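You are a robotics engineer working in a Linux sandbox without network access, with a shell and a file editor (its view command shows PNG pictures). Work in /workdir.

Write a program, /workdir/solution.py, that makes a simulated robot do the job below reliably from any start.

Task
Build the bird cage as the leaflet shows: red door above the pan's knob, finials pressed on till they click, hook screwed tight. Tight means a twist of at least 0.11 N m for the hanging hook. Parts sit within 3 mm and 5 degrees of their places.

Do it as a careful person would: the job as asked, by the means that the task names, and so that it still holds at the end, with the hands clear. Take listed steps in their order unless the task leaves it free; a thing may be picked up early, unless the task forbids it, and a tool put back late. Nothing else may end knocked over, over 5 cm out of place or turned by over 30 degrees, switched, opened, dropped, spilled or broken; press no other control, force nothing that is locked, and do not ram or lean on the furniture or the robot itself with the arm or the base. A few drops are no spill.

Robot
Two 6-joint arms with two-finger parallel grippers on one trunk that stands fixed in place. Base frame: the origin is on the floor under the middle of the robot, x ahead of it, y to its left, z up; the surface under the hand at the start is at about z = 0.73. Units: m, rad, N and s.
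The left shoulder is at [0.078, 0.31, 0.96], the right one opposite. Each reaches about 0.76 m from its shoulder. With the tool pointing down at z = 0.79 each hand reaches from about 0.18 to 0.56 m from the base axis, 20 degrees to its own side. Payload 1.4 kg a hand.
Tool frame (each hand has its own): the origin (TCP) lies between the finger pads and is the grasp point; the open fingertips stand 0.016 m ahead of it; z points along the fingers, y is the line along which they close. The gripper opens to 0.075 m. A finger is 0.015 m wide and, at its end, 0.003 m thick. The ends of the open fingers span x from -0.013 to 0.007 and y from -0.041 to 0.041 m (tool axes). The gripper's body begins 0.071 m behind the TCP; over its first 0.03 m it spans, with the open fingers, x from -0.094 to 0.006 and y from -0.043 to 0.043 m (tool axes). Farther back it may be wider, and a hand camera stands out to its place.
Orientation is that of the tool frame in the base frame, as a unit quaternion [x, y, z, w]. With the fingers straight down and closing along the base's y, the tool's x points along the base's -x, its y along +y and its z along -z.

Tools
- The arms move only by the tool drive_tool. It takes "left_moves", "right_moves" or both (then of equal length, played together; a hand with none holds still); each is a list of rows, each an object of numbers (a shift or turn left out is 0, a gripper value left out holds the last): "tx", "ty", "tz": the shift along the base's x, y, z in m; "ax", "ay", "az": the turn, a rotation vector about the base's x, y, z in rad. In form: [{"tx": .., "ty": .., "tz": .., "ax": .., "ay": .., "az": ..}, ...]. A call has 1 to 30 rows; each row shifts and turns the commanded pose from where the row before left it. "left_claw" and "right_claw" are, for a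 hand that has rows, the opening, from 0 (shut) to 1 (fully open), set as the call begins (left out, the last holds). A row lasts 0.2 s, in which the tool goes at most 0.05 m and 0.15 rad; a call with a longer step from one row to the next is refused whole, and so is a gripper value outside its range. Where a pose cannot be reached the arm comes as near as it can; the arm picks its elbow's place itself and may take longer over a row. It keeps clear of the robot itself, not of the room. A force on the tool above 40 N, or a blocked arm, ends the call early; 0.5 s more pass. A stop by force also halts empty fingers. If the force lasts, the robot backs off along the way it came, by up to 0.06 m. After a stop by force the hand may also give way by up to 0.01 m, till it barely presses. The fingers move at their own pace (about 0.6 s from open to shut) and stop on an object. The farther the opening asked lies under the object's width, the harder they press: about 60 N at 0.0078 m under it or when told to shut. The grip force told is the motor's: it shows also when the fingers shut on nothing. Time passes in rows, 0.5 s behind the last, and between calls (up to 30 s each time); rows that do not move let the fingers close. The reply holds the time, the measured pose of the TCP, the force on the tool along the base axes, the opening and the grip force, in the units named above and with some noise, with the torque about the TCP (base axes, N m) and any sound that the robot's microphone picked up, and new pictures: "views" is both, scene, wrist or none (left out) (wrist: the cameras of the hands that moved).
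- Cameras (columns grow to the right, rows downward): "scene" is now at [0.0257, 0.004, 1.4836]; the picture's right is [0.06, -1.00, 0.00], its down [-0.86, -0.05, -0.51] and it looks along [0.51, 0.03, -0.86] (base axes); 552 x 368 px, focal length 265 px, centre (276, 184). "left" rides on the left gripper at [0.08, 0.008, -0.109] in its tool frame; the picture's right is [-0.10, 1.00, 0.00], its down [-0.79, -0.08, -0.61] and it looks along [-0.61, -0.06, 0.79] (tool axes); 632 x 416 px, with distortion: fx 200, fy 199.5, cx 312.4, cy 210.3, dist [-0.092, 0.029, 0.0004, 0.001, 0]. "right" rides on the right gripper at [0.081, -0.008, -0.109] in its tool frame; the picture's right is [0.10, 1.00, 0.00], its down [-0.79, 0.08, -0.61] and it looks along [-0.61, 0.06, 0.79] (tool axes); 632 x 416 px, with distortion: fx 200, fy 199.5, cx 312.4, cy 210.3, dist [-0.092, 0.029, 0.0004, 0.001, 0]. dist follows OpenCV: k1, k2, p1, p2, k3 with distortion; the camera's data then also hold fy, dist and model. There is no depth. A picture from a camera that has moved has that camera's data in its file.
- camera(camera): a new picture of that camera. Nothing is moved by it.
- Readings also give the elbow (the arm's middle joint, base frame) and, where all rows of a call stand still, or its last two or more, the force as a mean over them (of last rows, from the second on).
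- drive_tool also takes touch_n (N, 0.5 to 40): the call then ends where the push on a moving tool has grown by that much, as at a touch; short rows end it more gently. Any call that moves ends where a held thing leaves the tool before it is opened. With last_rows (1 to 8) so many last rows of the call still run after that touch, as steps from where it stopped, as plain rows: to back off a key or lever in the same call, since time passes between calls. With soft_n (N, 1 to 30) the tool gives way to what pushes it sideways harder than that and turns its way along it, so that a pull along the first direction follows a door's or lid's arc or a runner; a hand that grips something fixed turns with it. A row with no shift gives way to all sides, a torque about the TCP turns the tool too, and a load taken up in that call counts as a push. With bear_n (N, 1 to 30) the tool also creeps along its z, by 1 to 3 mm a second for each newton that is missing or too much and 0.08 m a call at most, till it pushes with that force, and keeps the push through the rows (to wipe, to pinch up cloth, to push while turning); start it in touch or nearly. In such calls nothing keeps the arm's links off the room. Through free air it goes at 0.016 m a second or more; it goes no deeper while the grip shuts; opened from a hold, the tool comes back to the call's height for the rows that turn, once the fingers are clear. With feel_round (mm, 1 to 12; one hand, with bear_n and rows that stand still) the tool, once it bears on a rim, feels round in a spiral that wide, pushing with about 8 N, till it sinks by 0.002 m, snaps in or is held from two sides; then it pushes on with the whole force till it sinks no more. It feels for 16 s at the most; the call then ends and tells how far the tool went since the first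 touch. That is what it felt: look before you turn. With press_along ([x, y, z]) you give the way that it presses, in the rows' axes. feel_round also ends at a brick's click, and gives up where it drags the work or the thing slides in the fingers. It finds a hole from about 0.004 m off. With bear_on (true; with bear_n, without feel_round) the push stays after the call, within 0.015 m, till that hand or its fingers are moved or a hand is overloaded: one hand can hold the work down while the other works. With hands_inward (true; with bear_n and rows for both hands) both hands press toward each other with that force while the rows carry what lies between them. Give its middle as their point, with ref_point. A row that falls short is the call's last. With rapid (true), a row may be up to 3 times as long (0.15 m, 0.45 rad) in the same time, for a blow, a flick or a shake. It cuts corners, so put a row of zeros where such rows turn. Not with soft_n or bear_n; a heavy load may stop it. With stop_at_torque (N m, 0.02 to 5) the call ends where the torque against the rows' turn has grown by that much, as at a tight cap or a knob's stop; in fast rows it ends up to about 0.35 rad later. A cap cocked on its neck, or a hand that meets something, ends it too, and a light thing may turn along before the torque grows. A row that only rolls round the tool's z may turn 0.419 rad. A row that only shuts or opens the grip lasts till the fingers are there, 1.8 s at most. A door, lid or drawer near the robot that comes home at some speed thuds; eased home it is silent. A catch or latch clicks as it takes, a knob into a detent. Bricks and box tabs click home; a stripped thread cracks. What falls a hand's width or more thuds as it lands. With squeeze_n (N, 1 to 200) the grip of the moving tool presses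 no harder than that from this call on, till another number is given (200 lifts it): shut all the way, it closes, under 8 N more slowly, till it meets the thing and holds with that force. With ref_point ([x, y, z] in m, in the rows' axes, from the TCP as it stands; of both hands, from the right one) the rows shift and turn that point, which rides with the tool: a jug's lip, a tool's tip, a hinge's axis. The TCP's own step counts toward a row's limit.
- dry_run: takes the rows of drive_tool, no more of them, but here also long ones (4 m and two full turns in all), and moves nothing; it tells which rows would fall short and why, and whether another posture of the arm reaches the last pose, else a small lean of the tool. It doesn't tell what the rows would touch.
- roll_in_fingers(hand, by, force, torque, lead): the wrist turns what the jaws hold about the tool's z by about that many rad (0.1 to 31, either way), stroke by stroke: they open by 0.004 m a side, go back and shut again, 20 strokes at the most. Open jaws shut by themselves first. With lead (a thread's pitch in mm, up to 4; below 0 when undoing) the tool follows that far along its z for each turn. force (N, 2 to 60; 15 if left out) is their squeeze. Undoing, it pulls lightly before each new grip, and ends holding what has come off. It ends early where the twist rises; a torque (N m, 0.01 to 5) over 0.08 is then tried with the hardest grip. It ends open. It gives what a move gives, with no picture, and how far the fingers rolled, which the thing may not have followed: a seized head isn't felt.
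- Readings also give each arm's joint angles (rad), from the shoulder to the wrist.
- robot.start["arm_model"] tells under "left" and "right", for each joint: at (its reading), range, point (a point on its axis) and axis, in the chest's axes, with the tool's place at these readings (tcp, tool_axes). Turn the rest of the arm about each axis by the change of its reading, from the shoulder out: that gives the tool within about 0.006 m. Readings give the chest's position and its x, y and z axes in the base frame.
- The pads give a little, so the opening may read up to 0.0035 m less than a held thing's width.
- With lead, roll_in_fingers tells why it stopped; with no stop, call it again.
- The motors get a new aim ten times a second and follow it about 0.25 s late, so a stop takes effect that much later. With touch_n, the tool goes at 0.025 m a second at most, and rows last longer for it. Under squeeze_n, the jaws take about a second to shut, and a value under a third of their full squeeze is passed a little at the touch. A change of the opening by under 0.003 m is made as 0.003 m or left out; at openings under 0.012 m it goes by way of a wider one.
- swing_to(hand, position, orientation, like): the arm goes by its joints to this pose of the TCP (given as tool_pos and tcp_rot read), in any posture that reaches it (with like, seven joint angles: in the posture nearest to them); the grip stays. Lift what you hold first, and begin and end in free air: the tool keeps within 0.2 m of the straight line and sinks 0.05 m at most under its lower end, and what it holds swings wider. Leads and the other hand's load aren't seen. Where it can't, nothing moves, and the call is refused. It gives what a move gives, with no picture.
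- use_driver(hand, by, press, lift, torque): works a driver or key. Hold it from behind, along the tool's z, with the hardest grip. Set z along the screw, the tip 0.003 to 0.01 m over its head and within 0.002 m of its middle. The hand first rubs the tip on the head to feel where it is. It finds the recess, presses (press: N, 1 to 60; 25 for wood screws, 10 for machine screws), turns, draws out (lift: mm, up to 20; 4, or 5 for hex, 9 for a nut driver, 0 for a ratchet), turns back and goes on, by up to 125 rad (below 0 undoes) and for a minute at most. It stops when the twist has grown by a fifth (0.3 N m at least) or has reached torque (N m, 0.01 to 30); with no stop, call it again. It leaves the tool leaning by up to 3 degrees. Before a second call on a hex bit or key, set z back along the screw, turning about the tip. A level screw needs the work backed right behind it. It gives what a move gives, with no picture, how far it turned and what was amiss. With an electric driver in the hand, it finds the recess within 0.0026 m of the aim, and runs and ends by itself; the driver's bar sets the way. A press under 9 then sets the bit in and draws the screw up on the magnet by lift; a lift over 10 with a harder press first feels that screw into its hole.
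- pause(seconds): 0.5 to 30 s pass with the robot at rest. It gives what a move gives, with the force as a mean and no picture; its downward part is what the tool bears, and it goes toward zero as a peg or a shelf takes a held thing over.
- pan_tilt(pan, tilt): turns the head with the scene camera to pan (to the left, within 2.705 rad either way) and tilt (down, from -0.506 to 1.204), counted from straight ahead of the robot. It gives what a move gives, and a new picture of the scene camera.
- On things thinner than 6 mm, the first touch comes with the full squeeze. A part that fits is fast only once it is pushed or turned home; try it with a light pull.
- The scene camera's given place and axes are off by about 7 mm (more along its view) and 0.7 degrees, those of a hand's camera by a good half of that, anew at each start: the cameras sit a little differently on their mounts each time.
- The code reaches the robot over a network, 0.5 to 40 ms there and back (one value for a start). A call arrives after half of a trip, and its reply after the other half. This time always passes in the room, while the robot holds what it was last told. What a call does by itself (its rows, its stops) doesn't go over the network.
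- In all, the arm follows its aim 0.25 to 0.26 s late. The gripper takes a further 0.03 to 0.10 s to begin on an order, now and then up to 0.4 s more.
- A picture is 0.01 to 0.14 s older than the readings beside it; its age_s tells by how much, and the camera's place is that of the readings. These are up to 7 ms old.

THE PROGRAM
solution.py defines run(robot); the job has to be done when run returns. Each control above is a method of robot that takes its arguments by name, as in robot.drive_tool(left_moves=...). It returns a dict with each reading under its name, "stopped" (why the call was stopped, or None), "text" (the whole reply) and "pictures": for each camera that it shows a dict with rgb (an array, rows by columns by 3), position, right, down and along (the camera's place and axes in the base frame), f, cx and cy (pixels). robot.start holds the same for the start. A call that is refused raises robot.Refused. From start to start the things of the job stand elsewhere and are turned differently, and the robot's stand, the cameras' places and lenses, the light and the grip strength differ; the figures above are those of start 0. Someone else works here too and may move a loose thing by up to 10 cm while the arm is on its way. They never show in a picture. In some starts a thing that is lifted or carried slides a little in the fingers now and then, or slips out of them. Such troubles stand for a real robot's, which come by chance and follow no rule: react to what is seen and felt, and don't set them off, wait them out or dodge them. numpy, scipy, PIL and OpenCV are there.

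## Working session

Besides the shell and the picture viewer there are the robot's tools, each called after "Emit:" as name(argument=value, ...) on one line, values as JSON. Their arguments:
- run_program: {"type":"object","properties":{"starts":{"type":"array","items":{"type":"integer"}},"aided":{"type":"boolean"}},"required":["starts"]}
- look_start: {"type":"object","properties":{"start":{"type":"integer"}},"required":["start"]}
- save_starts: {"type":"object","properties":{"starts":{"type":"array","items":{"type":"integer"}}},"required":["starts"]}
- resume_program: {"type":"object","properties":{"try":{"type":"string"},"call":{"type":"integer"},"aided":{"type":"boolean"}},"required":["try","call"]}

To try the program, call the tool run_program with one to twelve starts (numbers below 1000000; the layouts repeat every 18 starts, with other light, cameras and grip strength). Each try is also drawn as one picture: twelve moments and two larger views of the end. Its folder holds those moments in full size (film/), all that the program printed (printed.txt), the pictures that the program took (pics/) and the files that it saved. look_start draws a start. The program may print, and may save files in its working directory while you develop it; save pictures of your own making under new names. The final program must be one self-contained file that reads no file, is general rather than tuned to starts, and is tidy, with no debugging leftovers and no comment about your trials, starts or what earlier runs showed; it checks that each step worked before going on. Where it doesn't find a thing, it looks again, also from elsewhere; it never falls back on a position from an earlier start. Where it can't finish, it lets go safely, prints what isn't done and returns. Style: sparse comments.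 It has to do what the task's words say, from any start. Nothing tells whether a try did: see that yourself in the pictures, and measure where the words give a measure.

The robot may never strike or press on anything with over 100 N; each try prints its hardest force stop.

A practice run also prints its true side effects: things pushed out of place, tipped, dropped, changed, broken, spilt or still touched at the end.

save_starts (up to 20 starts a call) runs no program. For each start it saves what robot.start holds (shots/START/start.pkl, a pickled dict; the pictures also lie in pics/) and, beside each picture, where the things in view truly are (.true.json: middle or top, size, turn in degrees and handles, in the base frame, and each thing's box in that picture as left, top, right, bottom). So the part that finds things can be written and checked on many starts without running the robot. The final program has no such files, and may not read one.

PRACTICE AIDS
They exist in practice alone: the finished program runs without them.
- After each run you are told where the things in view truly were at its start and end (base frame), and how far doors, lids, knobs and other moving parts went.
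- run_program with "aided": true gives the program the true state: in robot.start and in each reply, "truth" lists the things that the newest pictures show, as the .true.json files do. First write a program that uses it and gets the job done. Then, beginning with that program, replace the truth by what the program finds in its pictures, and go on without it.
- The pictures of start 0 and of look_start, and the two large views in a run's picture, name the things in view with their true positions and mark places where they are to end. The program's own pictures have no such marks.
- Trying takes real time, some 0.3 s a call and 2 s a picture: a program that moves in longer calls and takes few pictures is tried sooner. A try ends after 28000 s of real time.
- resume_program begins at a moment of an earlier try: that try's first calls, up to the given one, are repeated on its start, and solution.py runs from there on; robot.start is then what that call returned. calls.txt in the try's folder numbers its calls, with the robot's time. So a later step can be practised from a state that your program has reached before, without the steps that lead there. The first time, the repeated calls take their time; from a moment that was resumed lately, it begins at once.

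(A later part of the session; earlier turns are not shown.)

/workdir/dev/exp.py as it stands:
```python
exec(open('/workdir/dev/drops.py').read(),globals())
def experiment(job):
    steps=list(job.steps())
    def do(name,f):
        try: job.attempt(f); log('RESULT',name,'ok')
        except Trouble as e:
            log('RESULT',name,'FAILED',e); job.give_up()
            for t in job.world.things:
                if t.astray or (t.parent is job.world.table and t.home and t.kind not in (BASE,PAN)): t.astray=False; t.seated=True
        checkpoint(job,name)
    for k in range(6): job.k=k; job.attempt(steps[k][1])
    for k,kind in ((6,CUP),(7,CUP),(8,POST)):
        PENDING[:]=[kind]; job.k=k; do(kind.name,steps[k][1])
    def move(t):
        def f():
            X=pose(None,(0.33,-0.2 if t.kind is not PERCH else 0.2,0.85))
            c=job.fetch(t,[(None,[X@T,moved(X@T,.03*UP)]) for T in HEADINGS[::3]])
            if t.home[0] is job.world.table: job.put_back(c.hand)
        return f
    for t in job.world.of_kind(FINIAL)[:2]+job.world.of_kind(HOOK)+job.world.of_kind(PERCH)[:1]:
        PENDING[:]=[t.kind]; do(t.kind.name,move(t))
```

```bash
cd /workdir && cat dev/cfg.txt && wc -l src/*.py && ls runs | tail -5 && cat solution.py
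```

```text
dict(exp=1)
   191 src/a_geo.py
   215 src/b_parts.py
   238 src/c_view.py
    88 src/d_arm.py
   298 src/e_world.py
   159 src/f_find.py
   198 src/g_plan.py
   152 src/h_hand.py
   154 src/i_grip.py
   509 src/j_work.py
   593 src/k_job.py
  2795 total
025_start68
025_start69
025_start70
025_start71
fake
import sys
sys.path.insert(0,'/workdir/dev')
from harness import *
CFG=eval(open('/workdir/dev/cfg.txt').read())
def run(robot):
    job=begin(robot,CFG.get('resume'))
    try:
        if CFG.get('exp'):
            exec(open('/workdir/dev/exp.py').read(),globals()); return experiment(job)
        for k,(name,step) in enumerate(job.steps()):
            if k<getattr(job,'k',0): continue
            if k>=CFG.get('stop',99): break
            job.k=k; job.attempt(step); job.k=k+1; checkpoint(job,f'step {k} done')
    except Exception:
        log(traceback.format_exc()); print(traceback.format_exc()[-400:])
```

```bash
cd /workdir && cat src/j_work.py
```

```text
# ---------------------------------------------------------------- looking, taking and placing

PARKED = {'left': np.array([0.2, -0.45, 1.55, 1.0, 0, 0]), 'right': np.array([0, -0.45, 1.55, 1.0, 0, 0])}
KIT = (ROOF, BASE, GRATE, PAN, BLOCK, RACK, REST, STRIP, CUP, CUP)
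CAMERA_TILT = 37.7
TABLE_AREA = np.array([(0.18, -0.66), (0.78, 0.66)])


def fence(*blocks):
    return Kind('fence', box(0, 1, 0, 1, 0, 1, ANY), np.array(blocks) / MM, 1)


def extent(things):
    return bounds(np.concatenate([apply(t.pose, t.kind.points) for t in things]))


class Worker:
    def __init__(self, robot):
        self.rig = Rig(robot)
        self.world = self.rig.world
        self.hands = {side: Hand(self.rig, side) for side in ('left', 'right')}
        self.grips, self.patterns = make_grips(), {}

    def one(self, kind):
        return self.world.of_kind(kind)[0]

    def park(self, hand):
        if np.abs(hand.arm.q - PARKED[hand.side]).max() > 0.1:
            hand.go(PARKED[hand.side])

    def park_both(self):
        for hand in self.hands.values():
            with suppress(Trouble):
                self.park(hand)
        for hand in self.hands.values():
            self.park(hand)

    def other(self, hand):
        return self.hands['left' if hand.side == 'right' else 'right']

    def free_hands(self):
        return [hand for hand in self.hands.values() if not hand.held]

    # ---- survey

    def pattern(self, kind):
        if kind not in self.patterns:
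            self.patterns[kind] = Pattern([(kind, EYE)] + [(LONG if k is DOOR else k, M) for k, M, _ in CONTENTS.get(kind, ())])
        return self.patterns[kind]

    def missing(self):
        return [kind for k, kind in enumerate(KIT) if len(self.world.of_kind(kind)) <= KIT[:k].count(kind)]

    def discover(self, pic):
        """Adds the things of the kit that this picture shows clearly."""
        world, finder = self.world, Finder(self.world, pic)
        for kind in self.missing():
            low, high = TABLE_AREA.copy()
            if kind is CUP and len(world.of_kind(BASE, ROOF)) == 2:
                high[0] = extent(world.of_kind(BASE, ROOF))[1][0] + 0.02
            score, X = finder.find(self.pattern(kind), low, high, world.things)[:2]
            if score > 0.66:
                thing = world.add(kind, world.table, EYE, np.zeros(6))
                self.locate(thing, X, pic)
                for member, M, sd in CONTENTS.get(kind, ()):
                    world.add(member, thing, M, sd)
        world.see(pic)
        self.tell_apart(pic)

    def support(self, pic, thing):
        """How much a picture speaks for a thing as it is now taken to be, by its edges and by a panel's coloured parts."""
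        world, mesh = self.world, thing.kind.mesh
        o = world.outline(pic, 2, [thing])
        if not len(o.uv):
            return 0.0
        o.scan(3)
        votes = (o.agree(np.zeros(len(o.uv))) - 0.4).sum()
        if thing.kind in (SHORT, DOOR):
            P = apply(inv(world.camera_pose(pic)) @ thing.pose, mesh.quads[mesh.stuff != CANE].reshape(-1, 3))
            xy = np.clip(P[:, :2] / np.maximum(P[:, 2:], 0.01), -1.6, 1.6)
            xy = np.stack(np.meshgrid(*(np.arange(a, b, 1.5 / pic.f[0]) for a, b in zip(xy.min(0), xy.max(0)))), -1).reshape(-1, 2)
            _, body, stuff, _ = cast(xy, world.bodies(pic))
            shown = (body == world.things.index(thing)) & (stuff != CANE) & pic.inside(pic.bend(xy))
            votes += (likeness(tones(pic.sample(pic.bend(xy[shown]))), stuff[shown]) - 0.38).sum()
        return votes

    def undecided(self):
        return [t for t in self.world.of_kind(BASE, SHORT, LONG, DOOR) if not (t.seated or t.in_hand)]

    def readings(self):
        """Every way to name the loose panels and to turn them and the base, with its votes, the likeliest first."""
        things = self.undecided()
        kinds = Counter(t.kind for t in things)
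        found = [dict(zip(things, forms)) for forms in product(*(t.votes for t in things)) if Counter(k for k, _ in forms) == kinds]
        return sorted(((sum(t.votes[reading[t]] for t in things), reading) for reading in found), key=lambda f: -f[0])

    def tell_apart(self, pic):
        """Weighs which way the base and the panels face, and which panel is which."""
        for thing in self.undecided():
            kind, local = thing.kind, thing.local
            for form in [(BASE, 0), (BASE, 180)] if kind is BASE else [(SHORT, 0), (SHORT, 180), (LONG, 0), (DOOR, 0)]:
                thing.kind, thing.local = form[0], local @ pose(rz(form[1] - thing.turned))
                thing.votes[form] = thing.votes.get(form, 0) + self.support(pic, thing)
            thing.kind, thing.local = kind, local
        for thing, (kind, yaw) in self.readings()[0][1].items():
            self.world.reframe(thing, pose(rz(yaw - thing.turned)))
            thing.kind, thing.turned = kind, yaw

    def make_sure(self, *kinds):
        """Looks at things from closer by until it is clear what they are and which way they face."""
        for slope, hand in product((35, 20, 55), self.free_hands()):
            (best, reading), *others = self.readings()
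            things = [t for t in reading if t.kind in kinds]
            log('sure', [(t.kind.name, t.turned) for t in things], min([best - votes for votes, other in others if any(other[t] != reading[t] for t in things)], default=99))
            if all(best - votes > 40 for votes, other in others if any(other[t] != reading[t] for t in things)):
                return
            points = np.concatenate([apply(t.pose, QUARTERS * t.kind.high / 2 + t.kind.high / 2 * UP) for t in things])
            self.park(self.other(hand))
            if self.view(hand, points, 0.24, slope, things[0].pose[:3, 1]):
                hand.look()
                self.tell_apart(hand.picture)

    def view(self, hand, points, distance=0.24, slope=45, facing=None, postures=()):
        """Takes a hand's camera to where it sees these points, clear of some postures of the other arm. False if it cannot."""
        world, mount, target = self.world, self.world.cameras[hand.side].local, np.mean(points, 0)
        heading = np.degrees(np.arctan2(*(target - hand.arm.chain.foot)[1::-1]))
        costs, eyes = [], []
        for swing, steeper, below, farther in product(range(-75, 76, 15), (-15, 0, 15), (12, 24), (0, 0.05, 0.11)):
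            sight = rz(heading + swing) @ ry(slope + steeper) @ (1, 0, 0)
            R = rz(heading + swing) @ ry(slope + steeper + CAMERA_TILT - below - 90) @ DOWN
            askew = abs(swing) / 100 if facing is None else 3 * (1 - abs(sight @ facing)) + abs(swing) / 300
            costs.append(askew + abs(steeper) / 50 + farther * 8)
            eyes.append(pose(R, target - (distance + farther) * sight - R @ mount[:3, 3]) @ mount)
        Q, other = hand.arm.reach(np.array(eyes) @ inv(mount)), self.other(hand).arm
        order = [k for k in np.argsort(costs) if joint_room(Q[k]) > 0.08][:120]
        space = Space(world, hand.arm, OPEN_WIDTH, alone=True)
        for q in (other.q, *postures):
            space.avoid(other, q, other.width)
            order = [k for k, gap in zip(order, space.clearance(Q[order])) if gap >= 0.035] if order else []
        bodies = [(t.kind.mesh, t.pose) for t in world.things] + other.bodies()

        def hidden(k):
            P = apply(inv(eyes[k]), points)
            return (cast(P[:, :2] / P[:, 2:], [(mesh, inv(eyes[k]) @ M) for mesh, M in bodies])[0] < P[:, 2] - 0.03).mean()

        for k in sorted(order[:25], key=lambda k: costs[k] + 3 * hidden(k))[:3]:
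            if Space(world, hand.arm, OPEN_WIDTH).path(hand.arm.q, Q[k]):
                hand.go(Q[k], width=OPEN_WIDTH)
                return True
        return False

    def scene_picture(self, pan=0.0, tilt=1.05):
        return Picture('scene', self.rig.call('pan_tilt', pan=pan, tilt=tilt)['pictures']['scene'])

    def calibrate(self, hand):
        """Finds how a camera sits from the fingers, which stay sharp in the mean of pictures with different backgrounds."""
        pictures = []
        for pitch, roll in ((0, 0.7), (-0.2, -0.7), (0, 0)):
            hand.go(PARKED[hand.side] + (0, 0, 0, pitch, 0, roll), width=OPEN_WIDTH)
            pictures.append(self.rig.picture(hand.side))
        pictures[0].rgb = np.mean([pic.rgb for pic in pictures], 0)
        self.world.see(pictures[0])

    def survey(self):
        self.park_both()
        if not self.world.things:
            for hand in self.hands.values():
                self.calibrate(hand)
        self.discover(self.scene_picture())
        for rounds, (x, y, azimuth, tilt) in enumerate(((0.34, 0.27, 5, 5), (0.34, 0.1, -30, 5), (0.3, 0.38, 15, 0), (0.44, 0.3, 0, 15))):
            if rounds > 1 and not self.missing():
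                break
            for hand in self.hands.values():
                s = -hand.arm.chain.sign
                hand.travel(pose(rz(s * azimuth) @ ry(-tilt) @ DOWN, (x, s * y, TABLE_Z + (0.28 if s > 0 else 0.23))))
                hand.look()
                self.discover(hand.picture)
                if rounds:
                    self.park(hand)
            if self.missing():
                self.discover(self.scene_picture(0.35 * (-1) ** rounds, 0.95 + 0.05 * rounds))
        if self.missing():
            raise Trouble('not found: ' + ', '.join(kind.name for kind in self.missing()))
        self.set_fences()

    def set_fences(self):
        """Nothing is known of the room beyond the kit, so the arms keep within its outline."""
        low, high = extent(self.world.things)
        self.front = low[0] + 0.01
        right = min(low[1] - 0.03, -0.39)
        near, far = extent(self.world.of_kind(BASE, ROOF))
        backs = (far[0], near[1], far[1]), (extent(self.world.of_kind(BASE, ROOF, STRIP))[1][0], near[1] - 0.08, near[1])
        self.world.fences = [
            fence((0, 1, -1, right, 0, 2)),
            fence((0, 1, high[1] + 0.04, 1, 0, TABLE_Z + 0.05), (0, 1, high[1] + 0.065, 1, 0, TABLE_Z + 0.17)),
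            fence(*[(x + 0.02 + 0.3 * z, 1.2, a, b, 0, TABLE_Z + z + 0.06) for x, a, b in backs for z in np.arange(0, 0.3, 0.06)]),
            fence((high[0] + 0.15, 1.2, -1, 1, 0, 2))]

    # ---- taking and letting go

    def fetch(self, thing, targets, **options):
        """Takes a part so that it can go to one of the targets, if need be by way of the other hand or the table."""
        grips = self.grips[thing.kind]
        if not thing.in_hand:
            for _ in range(5):
                if thing.kind in (CUP, FINIAL, HOOK) and tilt_of(thing.pose) > 45:
                    self.stand_up(thing)
            self.pick_up(thing, self.first_grip(thing, targets, **options))
        for _ in range(2):
            hand = self.hands[thing.parent.side]
            self.park(self.other(hand))
            if choice := choose([hand], thing, grips, [], targets, **options):
                return choice
            held = Choice(hand, hand.choice.as_held(thing), 0, None, 0)
            relay = choose_relay([held], choices(self.other(hand), thing, grips, [], targets, enough=99, **options), thing)
            if relay is None:
                break
            self.hand_on(thing, *relay)
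        self.put_back(self.hands[thing.parent.side])
        raise Trouble(f'the grip on the {thing.kind.name} does not take it to its place')

    def grips_for(self, thing):
        fallen = thing.parent is self.world.table and (thing.kind is PERCH or thing.kind in FALLEN and tilt_of(thing.pose) > 45)
        return grips_across(thing.kind, roll_of(thing.pose)) if fallen else self.grips[thing.kind]

    def lifted(self, thing):
        return [thing.pose, moved(thing.pose, self.lift_height(thing) * UP)]

    def first_grip(self, thing, targets, **options):
        giver, taker = hands = sorted(self.hands.values(), key=lambda hand: np.linalg.norm(hand.arm.chain.foot - thing.pose[:3, 3]))
        for tries_left in (2, 1, 0):
            grips = self.grips_for(thing)
            if choice := choose(hands, thing, grips, self.lifted(thing), targets, **options):
                return choice
            if thing.kind not in (PAN, ROOF):
                firsts = choices(giver, thing, grips, [], [(None, self.lifted(thing))], enough=99)
                if relay := choose_relay(firsts, choices(taker, thing, self.grips[thing.kind], [], targets, enough=99, **options), thing):
                    return relay[0]
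            if not (tries_left and self.shift_on_table(thing, grips, targets, **options)):
                raise Trouble(f'no grip takes the {thing.kind.name} to its place')

    def hand_on(self, thing, first, second, place):
        giver = first.hand
        log('relay', place[:3, 3] * 1000, yaw_of(place))
        giver.travel(place @ inv(thing.local))
        giver.look(thing)
        self.take(thing, second)
        giver.leave(first)
        self.park(giver)
        second.hand.look(thing)

    def put_back(self, hand):
        self.set_down(hand.held, hand.choice, *hand.held.home)

    def spots(self, thing, R, count):
        """Targets on the table at which a part has room when turned by R: a few for each heading, the best first."""
        world, found = self.world, []
        grid = apply(world.table.pose, list(product(np.arange(self.front, 0.53, 0.02), np.arange(-0.44, 0.45, 0.02), [0])))
        away = np.linalg.norm(grid - thing.pose[:3, 3], axis=1)
        handy = (away < 0.28) & (cdist(grid[:, :2], [hand.arm.chain.foot[:2] for hand in self.hands.values()]).min(1) > 0.21)
        grid, away = grid[handy], away[handy]
        for yaw in range(0, 360, 30):
            X = pose(rz(yaw)) @ resting(thing.kind, R)
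            P = (grid[:, None] + apply(X, thing.kind.points[::2])).reshape(-1, 3)
            room = np.minimum(gaps_to(P, world.things, thing), P[:, 0] + 0.03 - self.front)
            room = np.min([room] + [f.distance(P) for f in world.fences], 0).reshape(len(grid), -1).min(1)
            merit = np.where(room > 0.003, room - 0.1 * away, -np.inf)
            for _ in range(count):
                if np.isfinite(merit[k := merit.argmax()]):
                    found.append((merit[k], moved(X, grid[k])))
                    merit[np.linalg.norm(grid - grid[k], axis=1) < min(0.07, 0.01 + 1.5 * room[k])] = -np.inf
        return [(X, [X, moved(X, 0.045 * UP)]) for _, X in sorted(found, key=lambda f: -f[0])]

    def move_on_table(self, thing, choice):
        self.pick_up(thing, choice)
        self.set_down(thing, choice, self.world.table, inv(self.world.table.pose) @ choice.seat)

    def shift_on_table(self, thing, grips, targets, **options):
        """Sets a part down anew, so that a grip can take it to one of the targets. False if that cannot be done."""
        hands, flat = self.hands.values(), settled(thing.kind, thing.pose)[:3, :3]
        if thing.kind in (SHORT, LONG, DOOR) or (thing.kind is POST and tilt_of(thing.pose) < 45):
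            return False
        for spot in self.spots(thing, flat, 10):
            choice = choose(hands, thing, grips, self.lifted(thing), [spot], enough=5)
            if choice and choose(hands, thing, grips, spot[1], targets, enough=1, **options):
                self.move_on_table(thing, choice)
                return True
        return False

    def stand_up(self, thing):
        """Turns a part that has fallen over a quarter turn toward upright. Let go a little short of that, it tips into place."""
        kind, roll, inverted = thing.kind, roll_of(thing.pose), tilt_of(thing.pose) > 135
        spots = self.spots(thing, ry(105 if inverted else 15) @ rz(roll), 10)
        tasks = [(grips_across(kind, roll + turn), [(X @ at(0, 0, 0, turn), way @ at(0, 0, 0, turn)) for X, way in spots])
                 for turn in (range(0, 360, 30) if inverted else [0])]
        found = [c for grips, targets in tasks if (c := choose(self.hands.values(), thing, grips, self.lifted(thing), targets))]
        if found:
            self.move_on_table(thing, max(found, key=lambda c: c.score))
        elif not self.shift_on_table(thing, *tasks[0]):
            raise Trouble(f'the {kind.name} cannot be stood up')
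        self.search(thing)

    def lift_height(self, thing):
        grips = self.grips[thing.kind]
        return max(grips.lift, grips.entry + 0.03) if thing.parent is self.one(BASE) else grips.lift

    def pick_up(self, thing, choice):
        log('fit', thing.kind.name, choice.hand.side, round(choice.score, 2), 'tilt %.0f' % (180 - tilt_of(choice.pose)), choice.frame[:3, 3] * 1000, yaw_of(choice.frame))
        hand, rise = choice.hand, self.lift_height(thing)
        clear = extent([thing])[0][2] + rise
        self.park(self.other(hand))
        self.take(thing, choice)
        hand.line(moved(hand.pose, rise * UP), step=0.008)
        hand.look(thing)
        if choice.has_slid(thing):
            if thing.kind.distance(apply(inv(thing.local), [(0, 0, 0.009)]))[0] > 0.001:
                self.put_back(hand)
                raise Trouble(f'the {thing.kind.name} has slid to the fingertips')
            hand.line(moved(hand.pose, max(clear - extent([thing])[0][2], 0) * UP), step=0.008)
            hand.look(thing)

    def take(self, thing, choice):
        hand, grips, world = choice.hand, choice.grips, self.world
        holder = [thing.parent] if thing.parent in world.things else []

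        def tool(back):
            return thing.pose @ moved(choice.pose, back * choice.away)

        hand.travel(tool(0.05), width=grips.opening)
        hand.look(*holder, thing)
        self.expect(thing)
        least = 0.5 * thing.fit if thing.points > 40 else 0.2
        hand.line(tool(0.02))
        hand.look(thing)
        self.expect(thing, least)
        hand.line(tool(0.012), tool(0), step=0.006)
        hand.shut(grips.squeeze)
        extra = hand.arm.width - grips.width
        if not max(-0.005, 0.001 - grips.width) < extra < (0.009 if thing.kind is BASE else 0.003):
            hand.leave(choice)
            thing.astray = not thing.in_hand
            raise Trouble(f'missed the {thing.kind.name}')
        if not thing.in_hand:
            thing.home = thing.parent, thing.local
        world.attach(thing, hand.arm)
        world.shake(thing, spread(0.6, 2, 0.4, 1.5, 0.7, 3 if grips.flat else 0.7), choice.frame)
        world.tie(thing, hand.arm, inv(choice.pose), spread(99, max(0.3, extra / MM), 99, 0.4, 99, 0.3 if grips.flat else 99), choice.frame)
        hand.held, hand.choice, hand.arm.load = thing, choice, thing.kind.mass * (thing.kind is not BASE)

    @staticmethod
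    def expect(thing, least=None):
        """Checks that the last picture showed a thing where it should be."""
        log('expect', thing.kind.name, thing.points, '%.2f' % thing.fit)
        least = least or (0.3 if thing.sought or thing.points < 40 else 0.55 if thing.kind in (BASE, PAN, ROOF) else 0.38)
        if thing.points >= 15 and thing.fit < least and not thing.in_hand:
            thing.astray = True
            raise Trouble(f'the {thing.kind.name} is not where it was')

    def set_down(self, thing, choice, parent, local):
        hand, place = choice.hand, parent.pose @ local
        hand.travel(moved(place, choice.grips.lift * UP) @ inv(thing.local))
        for x, y in ((0, 0), (0, 0), (1, 2), (-1, -2), (2, -1), (-2, 1)):
            hand.look(thing)
            place = parent.pose @ local @ at(x, y, 0)
            hand.line(*(moved(place, share * choice.grips.lift * UP) @ inv(thing.local) for share in (0.8, 0.15)), step=0.005, touch_n=5)
            hand.line(place @ inv(thing.local), step=0.004, force=-1.0 * UP)
            if (thing.pose - place)[2, 3] < 0.007:
                return self.let_go(thing, choice, parent)
            hand.line(moved(place, 0.8 * choice.grips.lift * UP) @ inv(thing.local), step=0.008)
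        raise Trouble(f'the {thing.kind.name} cannot be set down')

    def let_go(self, thing, choice, parent):
        choice.hand.line(choice.hand.pose)
        self.world.attach(thing, parent)
        self.world.shake(thing, spread(0.7, 0.7, 0.7, 0.7, 0.7, 0.7))
        choice.hand.leave(choice)

    # ---- after a trouble

    def notice_changes(self):
        """Someone else works here too: checks that the loose things still stand where they did."""
        pic = self.scene_picture()
        for thing in self.world.things:
            if thing.parent is self.world.table and (thing.kind not in CONTENTS or any(t.parent is thing for t in self.world.things)):
                agree = self.world.try_out(pic, thing, np.diag(spread(2, 2, 1, 0.2, 0.2, 1)))[1]
                if len(agree) > 1 and agree.mean() < 0.45:
                    log('changed?', thing.kind.name, len(agree), round(agree.mean(), 2))
                    self.find_shifted(thing, pic)

    def search(self, thing):
        """Looks for a thing from the head and from the hands, and again from close by at whatever may be it."""
        lost_at, thing.astray = np.r_[thing.pose[:2, 3], TABLE_Z], True
        around_cage = sorted(apply(self.one(BASE).pose, [(0.17, 0, 0), (-0.17, 0, 0), (0, 0.15, 0), (0, -0.15, 0)]),
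                             key=lambda site: np.linalg.norm(site - lost_at))
        for site, slope in [(None, 0), (lost_at, 65), (lost_at, 40)] + [(site, 60) for site in around_cage]:
            if self.find_again(thing, self.picture_of(site, 0.3, slope), lost_at, 0.28) and thing.astray:
                middle = apply(thing.pose, thing.kind.points).mean(0)
                self.find_again(thing, self.picture_of(middle, 0.2, 55), middle, 0.04)
            if not thing.astray:
                thing.sought = True
                return
        raise Trouble(f'the {thing.kind.name} is nowhere to be seen')

    def picture_of(self, site, distance, slope):
        """A picture of a place from the nearer hand that can see it, else one from the head."""
        for hand in [] if site is None else sorted(self.free_hands(), key=lambda h: np.linalg.norm(h.arm.chain.foot - site)):
            self.park(self.other(hand))
            if self.view(hand, site + 0.03 * QUARTERS, distance, slope):
                hand.look()
                return hand.picture
        self.park_both()
        pic = self.scene_picture()
        self.world.see(pic)
        return pic

    def find_again(self, thing, pic, near, reach):
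        """True if the picture shows the thing or something like it; it stays astray unless it is seen clearly."""
        if thing.parent.kind in CONTENTS:
            self.find_shifted(thing.parent, pic)
        if (thing.parent is not self.world.table and thing.points >= 15 and thing.fit > 0.45
                or self.fell_back(thing, pic) or thing.kind is BASE and self.find_shifted(thing, pic)):
            thing.astray = False
        return not thing.astray or thing.kind is not BASE and self.find_dropped(thing, pic, near, reach)

    def find_dropped(self, thing, pic, near, reach):
        world, kind = self.world, thing.kind
        finder, others = Finder(world, pic, dropped=True), [t for t in world.things if t is not thing]
        low, high = np.clip([near[:2] - reach, near[:2] + reach], *TABLE_AREA)
        rests = FALLEN.get(kind, [rz(0)])
        if kind in (POST, PERCH):
            rests = [ry(lean) @ rests[0] for lean in (0, -12, 12)]
        found = [finder.find(Pattern([(kind, resting(kind, R))]), low, high, others) for R in rests]
        score, X = max(found, key=lambda f: f[0])[:2]
        log('find dropped', kind.name, pic.camera, *('%.2f %s t%.0f r%.0f |' % (f[0], f[1][:3, 3] * 1000, tilt_of(f[1]), roll_of(f[1])) for f in found if f[0]))
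        if score < 0.55:
            return False
        flat = world.table.pose @ settled(kind, inv(world.table.pose) @ X)
        if room_for(apply(flat, kind.points), others, thing) > 0:
            self.locate(thing, flat, pic, 0.1 if tilt_of(flat) < 45 else 2)
        else:
            self.locate(thing, X, pic, 5)
        pixels = np.linalg.norm(kind.high - kind.low) * pic.f[0] / np.linalg.norm((X - world.camera_pose(pic))[:3, 3])
        if score > (0.66 if reach < 0.1 else 0.8) and pixels > 27:
            thing.astray = False
            world.see(pic)
        return True

    def find_shifted(self, thing, pic):
        """Looks for a thing that stands upright on the table, with all that it carries."""
        world, upright = self.world, shift(0, 0, -thing.kind.low[2])
        members = [(thing.kind, upright)] + [(t.kind, upright @ inv(thing.pose) @ t.pose) for t in world.things if t is not thing and t.rides_on(thing)]
        place, yaws = thing.pose[:2, 3], yaw_of(thing.pose) + np.arange(-60, 61, 10)
        others = [t for t in world.things if not t.rides_on(thing)]
        score, X = Finder(world, pic).find(Pattern(members), place - 0.13, place + 0.13, others, yaws)[:2]
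        log('find again', thing.kind.name, pic.camera, round(score, 2), None if X is None else (X[:3, 3] * 1000, yaw_of(X)))
        if score > 0.66:
            self.locate(thing, X, pic)
            world.see(pic)
        return score > 0.66

    def fell_back(self, thing, pic):
        """Whether a part that slipped out stands in its holder again."""
        holder, local = thing.home or (self.world.table, None)
        if holder.kind in (RACK, REST):
            return self.guess(pic, thing, holder, [local @ at(x, 0, 0) for x in range(-30, 31, 15)], spread(8, 1.5, 0.5, 2, 0.5, 1))
        return holder.kind in CONTENTS and self.guess(pic, thing, holder, [local], spread(2, 2, 0.5, 1, 1, 5))

    def guess(self, pic, thing, parent, places, sd):
        """Tries a thing at some places on a parent, and takes the best if the picture bears it out."""
        world, before, found = self.world, (thing.parent, thing.local), []
        for place in places:
            thing.parent, thing.local = parent, place
            _, agree, step = world.try_out(pic, thing, np.diag(sd))
            found.append((agree.mean(), place @ twist(step)))
        share, local = max(found, key=lambda f: f[0])
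        log('guess', thing.kind.name, pic.camera, round(share, 2), mmdeg(untwist(inv(places[0]) @ local)))
        if share < 0.6:
            thing.parent, thing.local = before
            return False
        world.put(thing, parent, local, sd / 2)
        world.see(pic)
        return True

    def locate(self, thing, X, pic, wobble=0.1):
        """Puts a thing where a picture has shown it. 'wobble' tells how well its tilt is known, in degrees."""
        world, camera = self.world, self.world.cameras[pic.camera]
        world.put(thing, world.table, inv(world.table.pose) @ X, spread(0, 0, 0, 0, 0, 5 * wobble))
        world.shake(thing, spread(30, 30, 0.15 + wobble / 2, wobble, wobble, 6 * (thing.kind.turns > 0 or wobble > 1)), pose(X[:3, :3].T))
        world.tie(thing, camera, inv(camera.pose) @ X, spread(3, 3, 3, *[2 + 3 * wobble] * 3))

    def draw_out(self, hand):
        """Lifts a held part straight up until it is clear of everything."""
        thing = hand.held
        P = apply(thing.pose, thing.kind.points)
        rise = next((h for h in np.arange(0, 0.2, 0.01) if room_for(P + h * UP, self.world.things, thing) > 0.012), 0.2)
        if rise:
            hand.line(moved(hand.pose, rise * UP), step=0.006)

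    def recover(self):
        """Takes the hands out of the way and looks for whatever has gone astray."""
        for hand in self.hands.values():
            if hand.held and hand.held.kind not in (BASE, PAN):
                with suppress(Trouble):
                    self.draw_out(hand)
        self.park_both()
        for thing in [t for t in self.world.things if t.astray]:
            self.search(thing)
```

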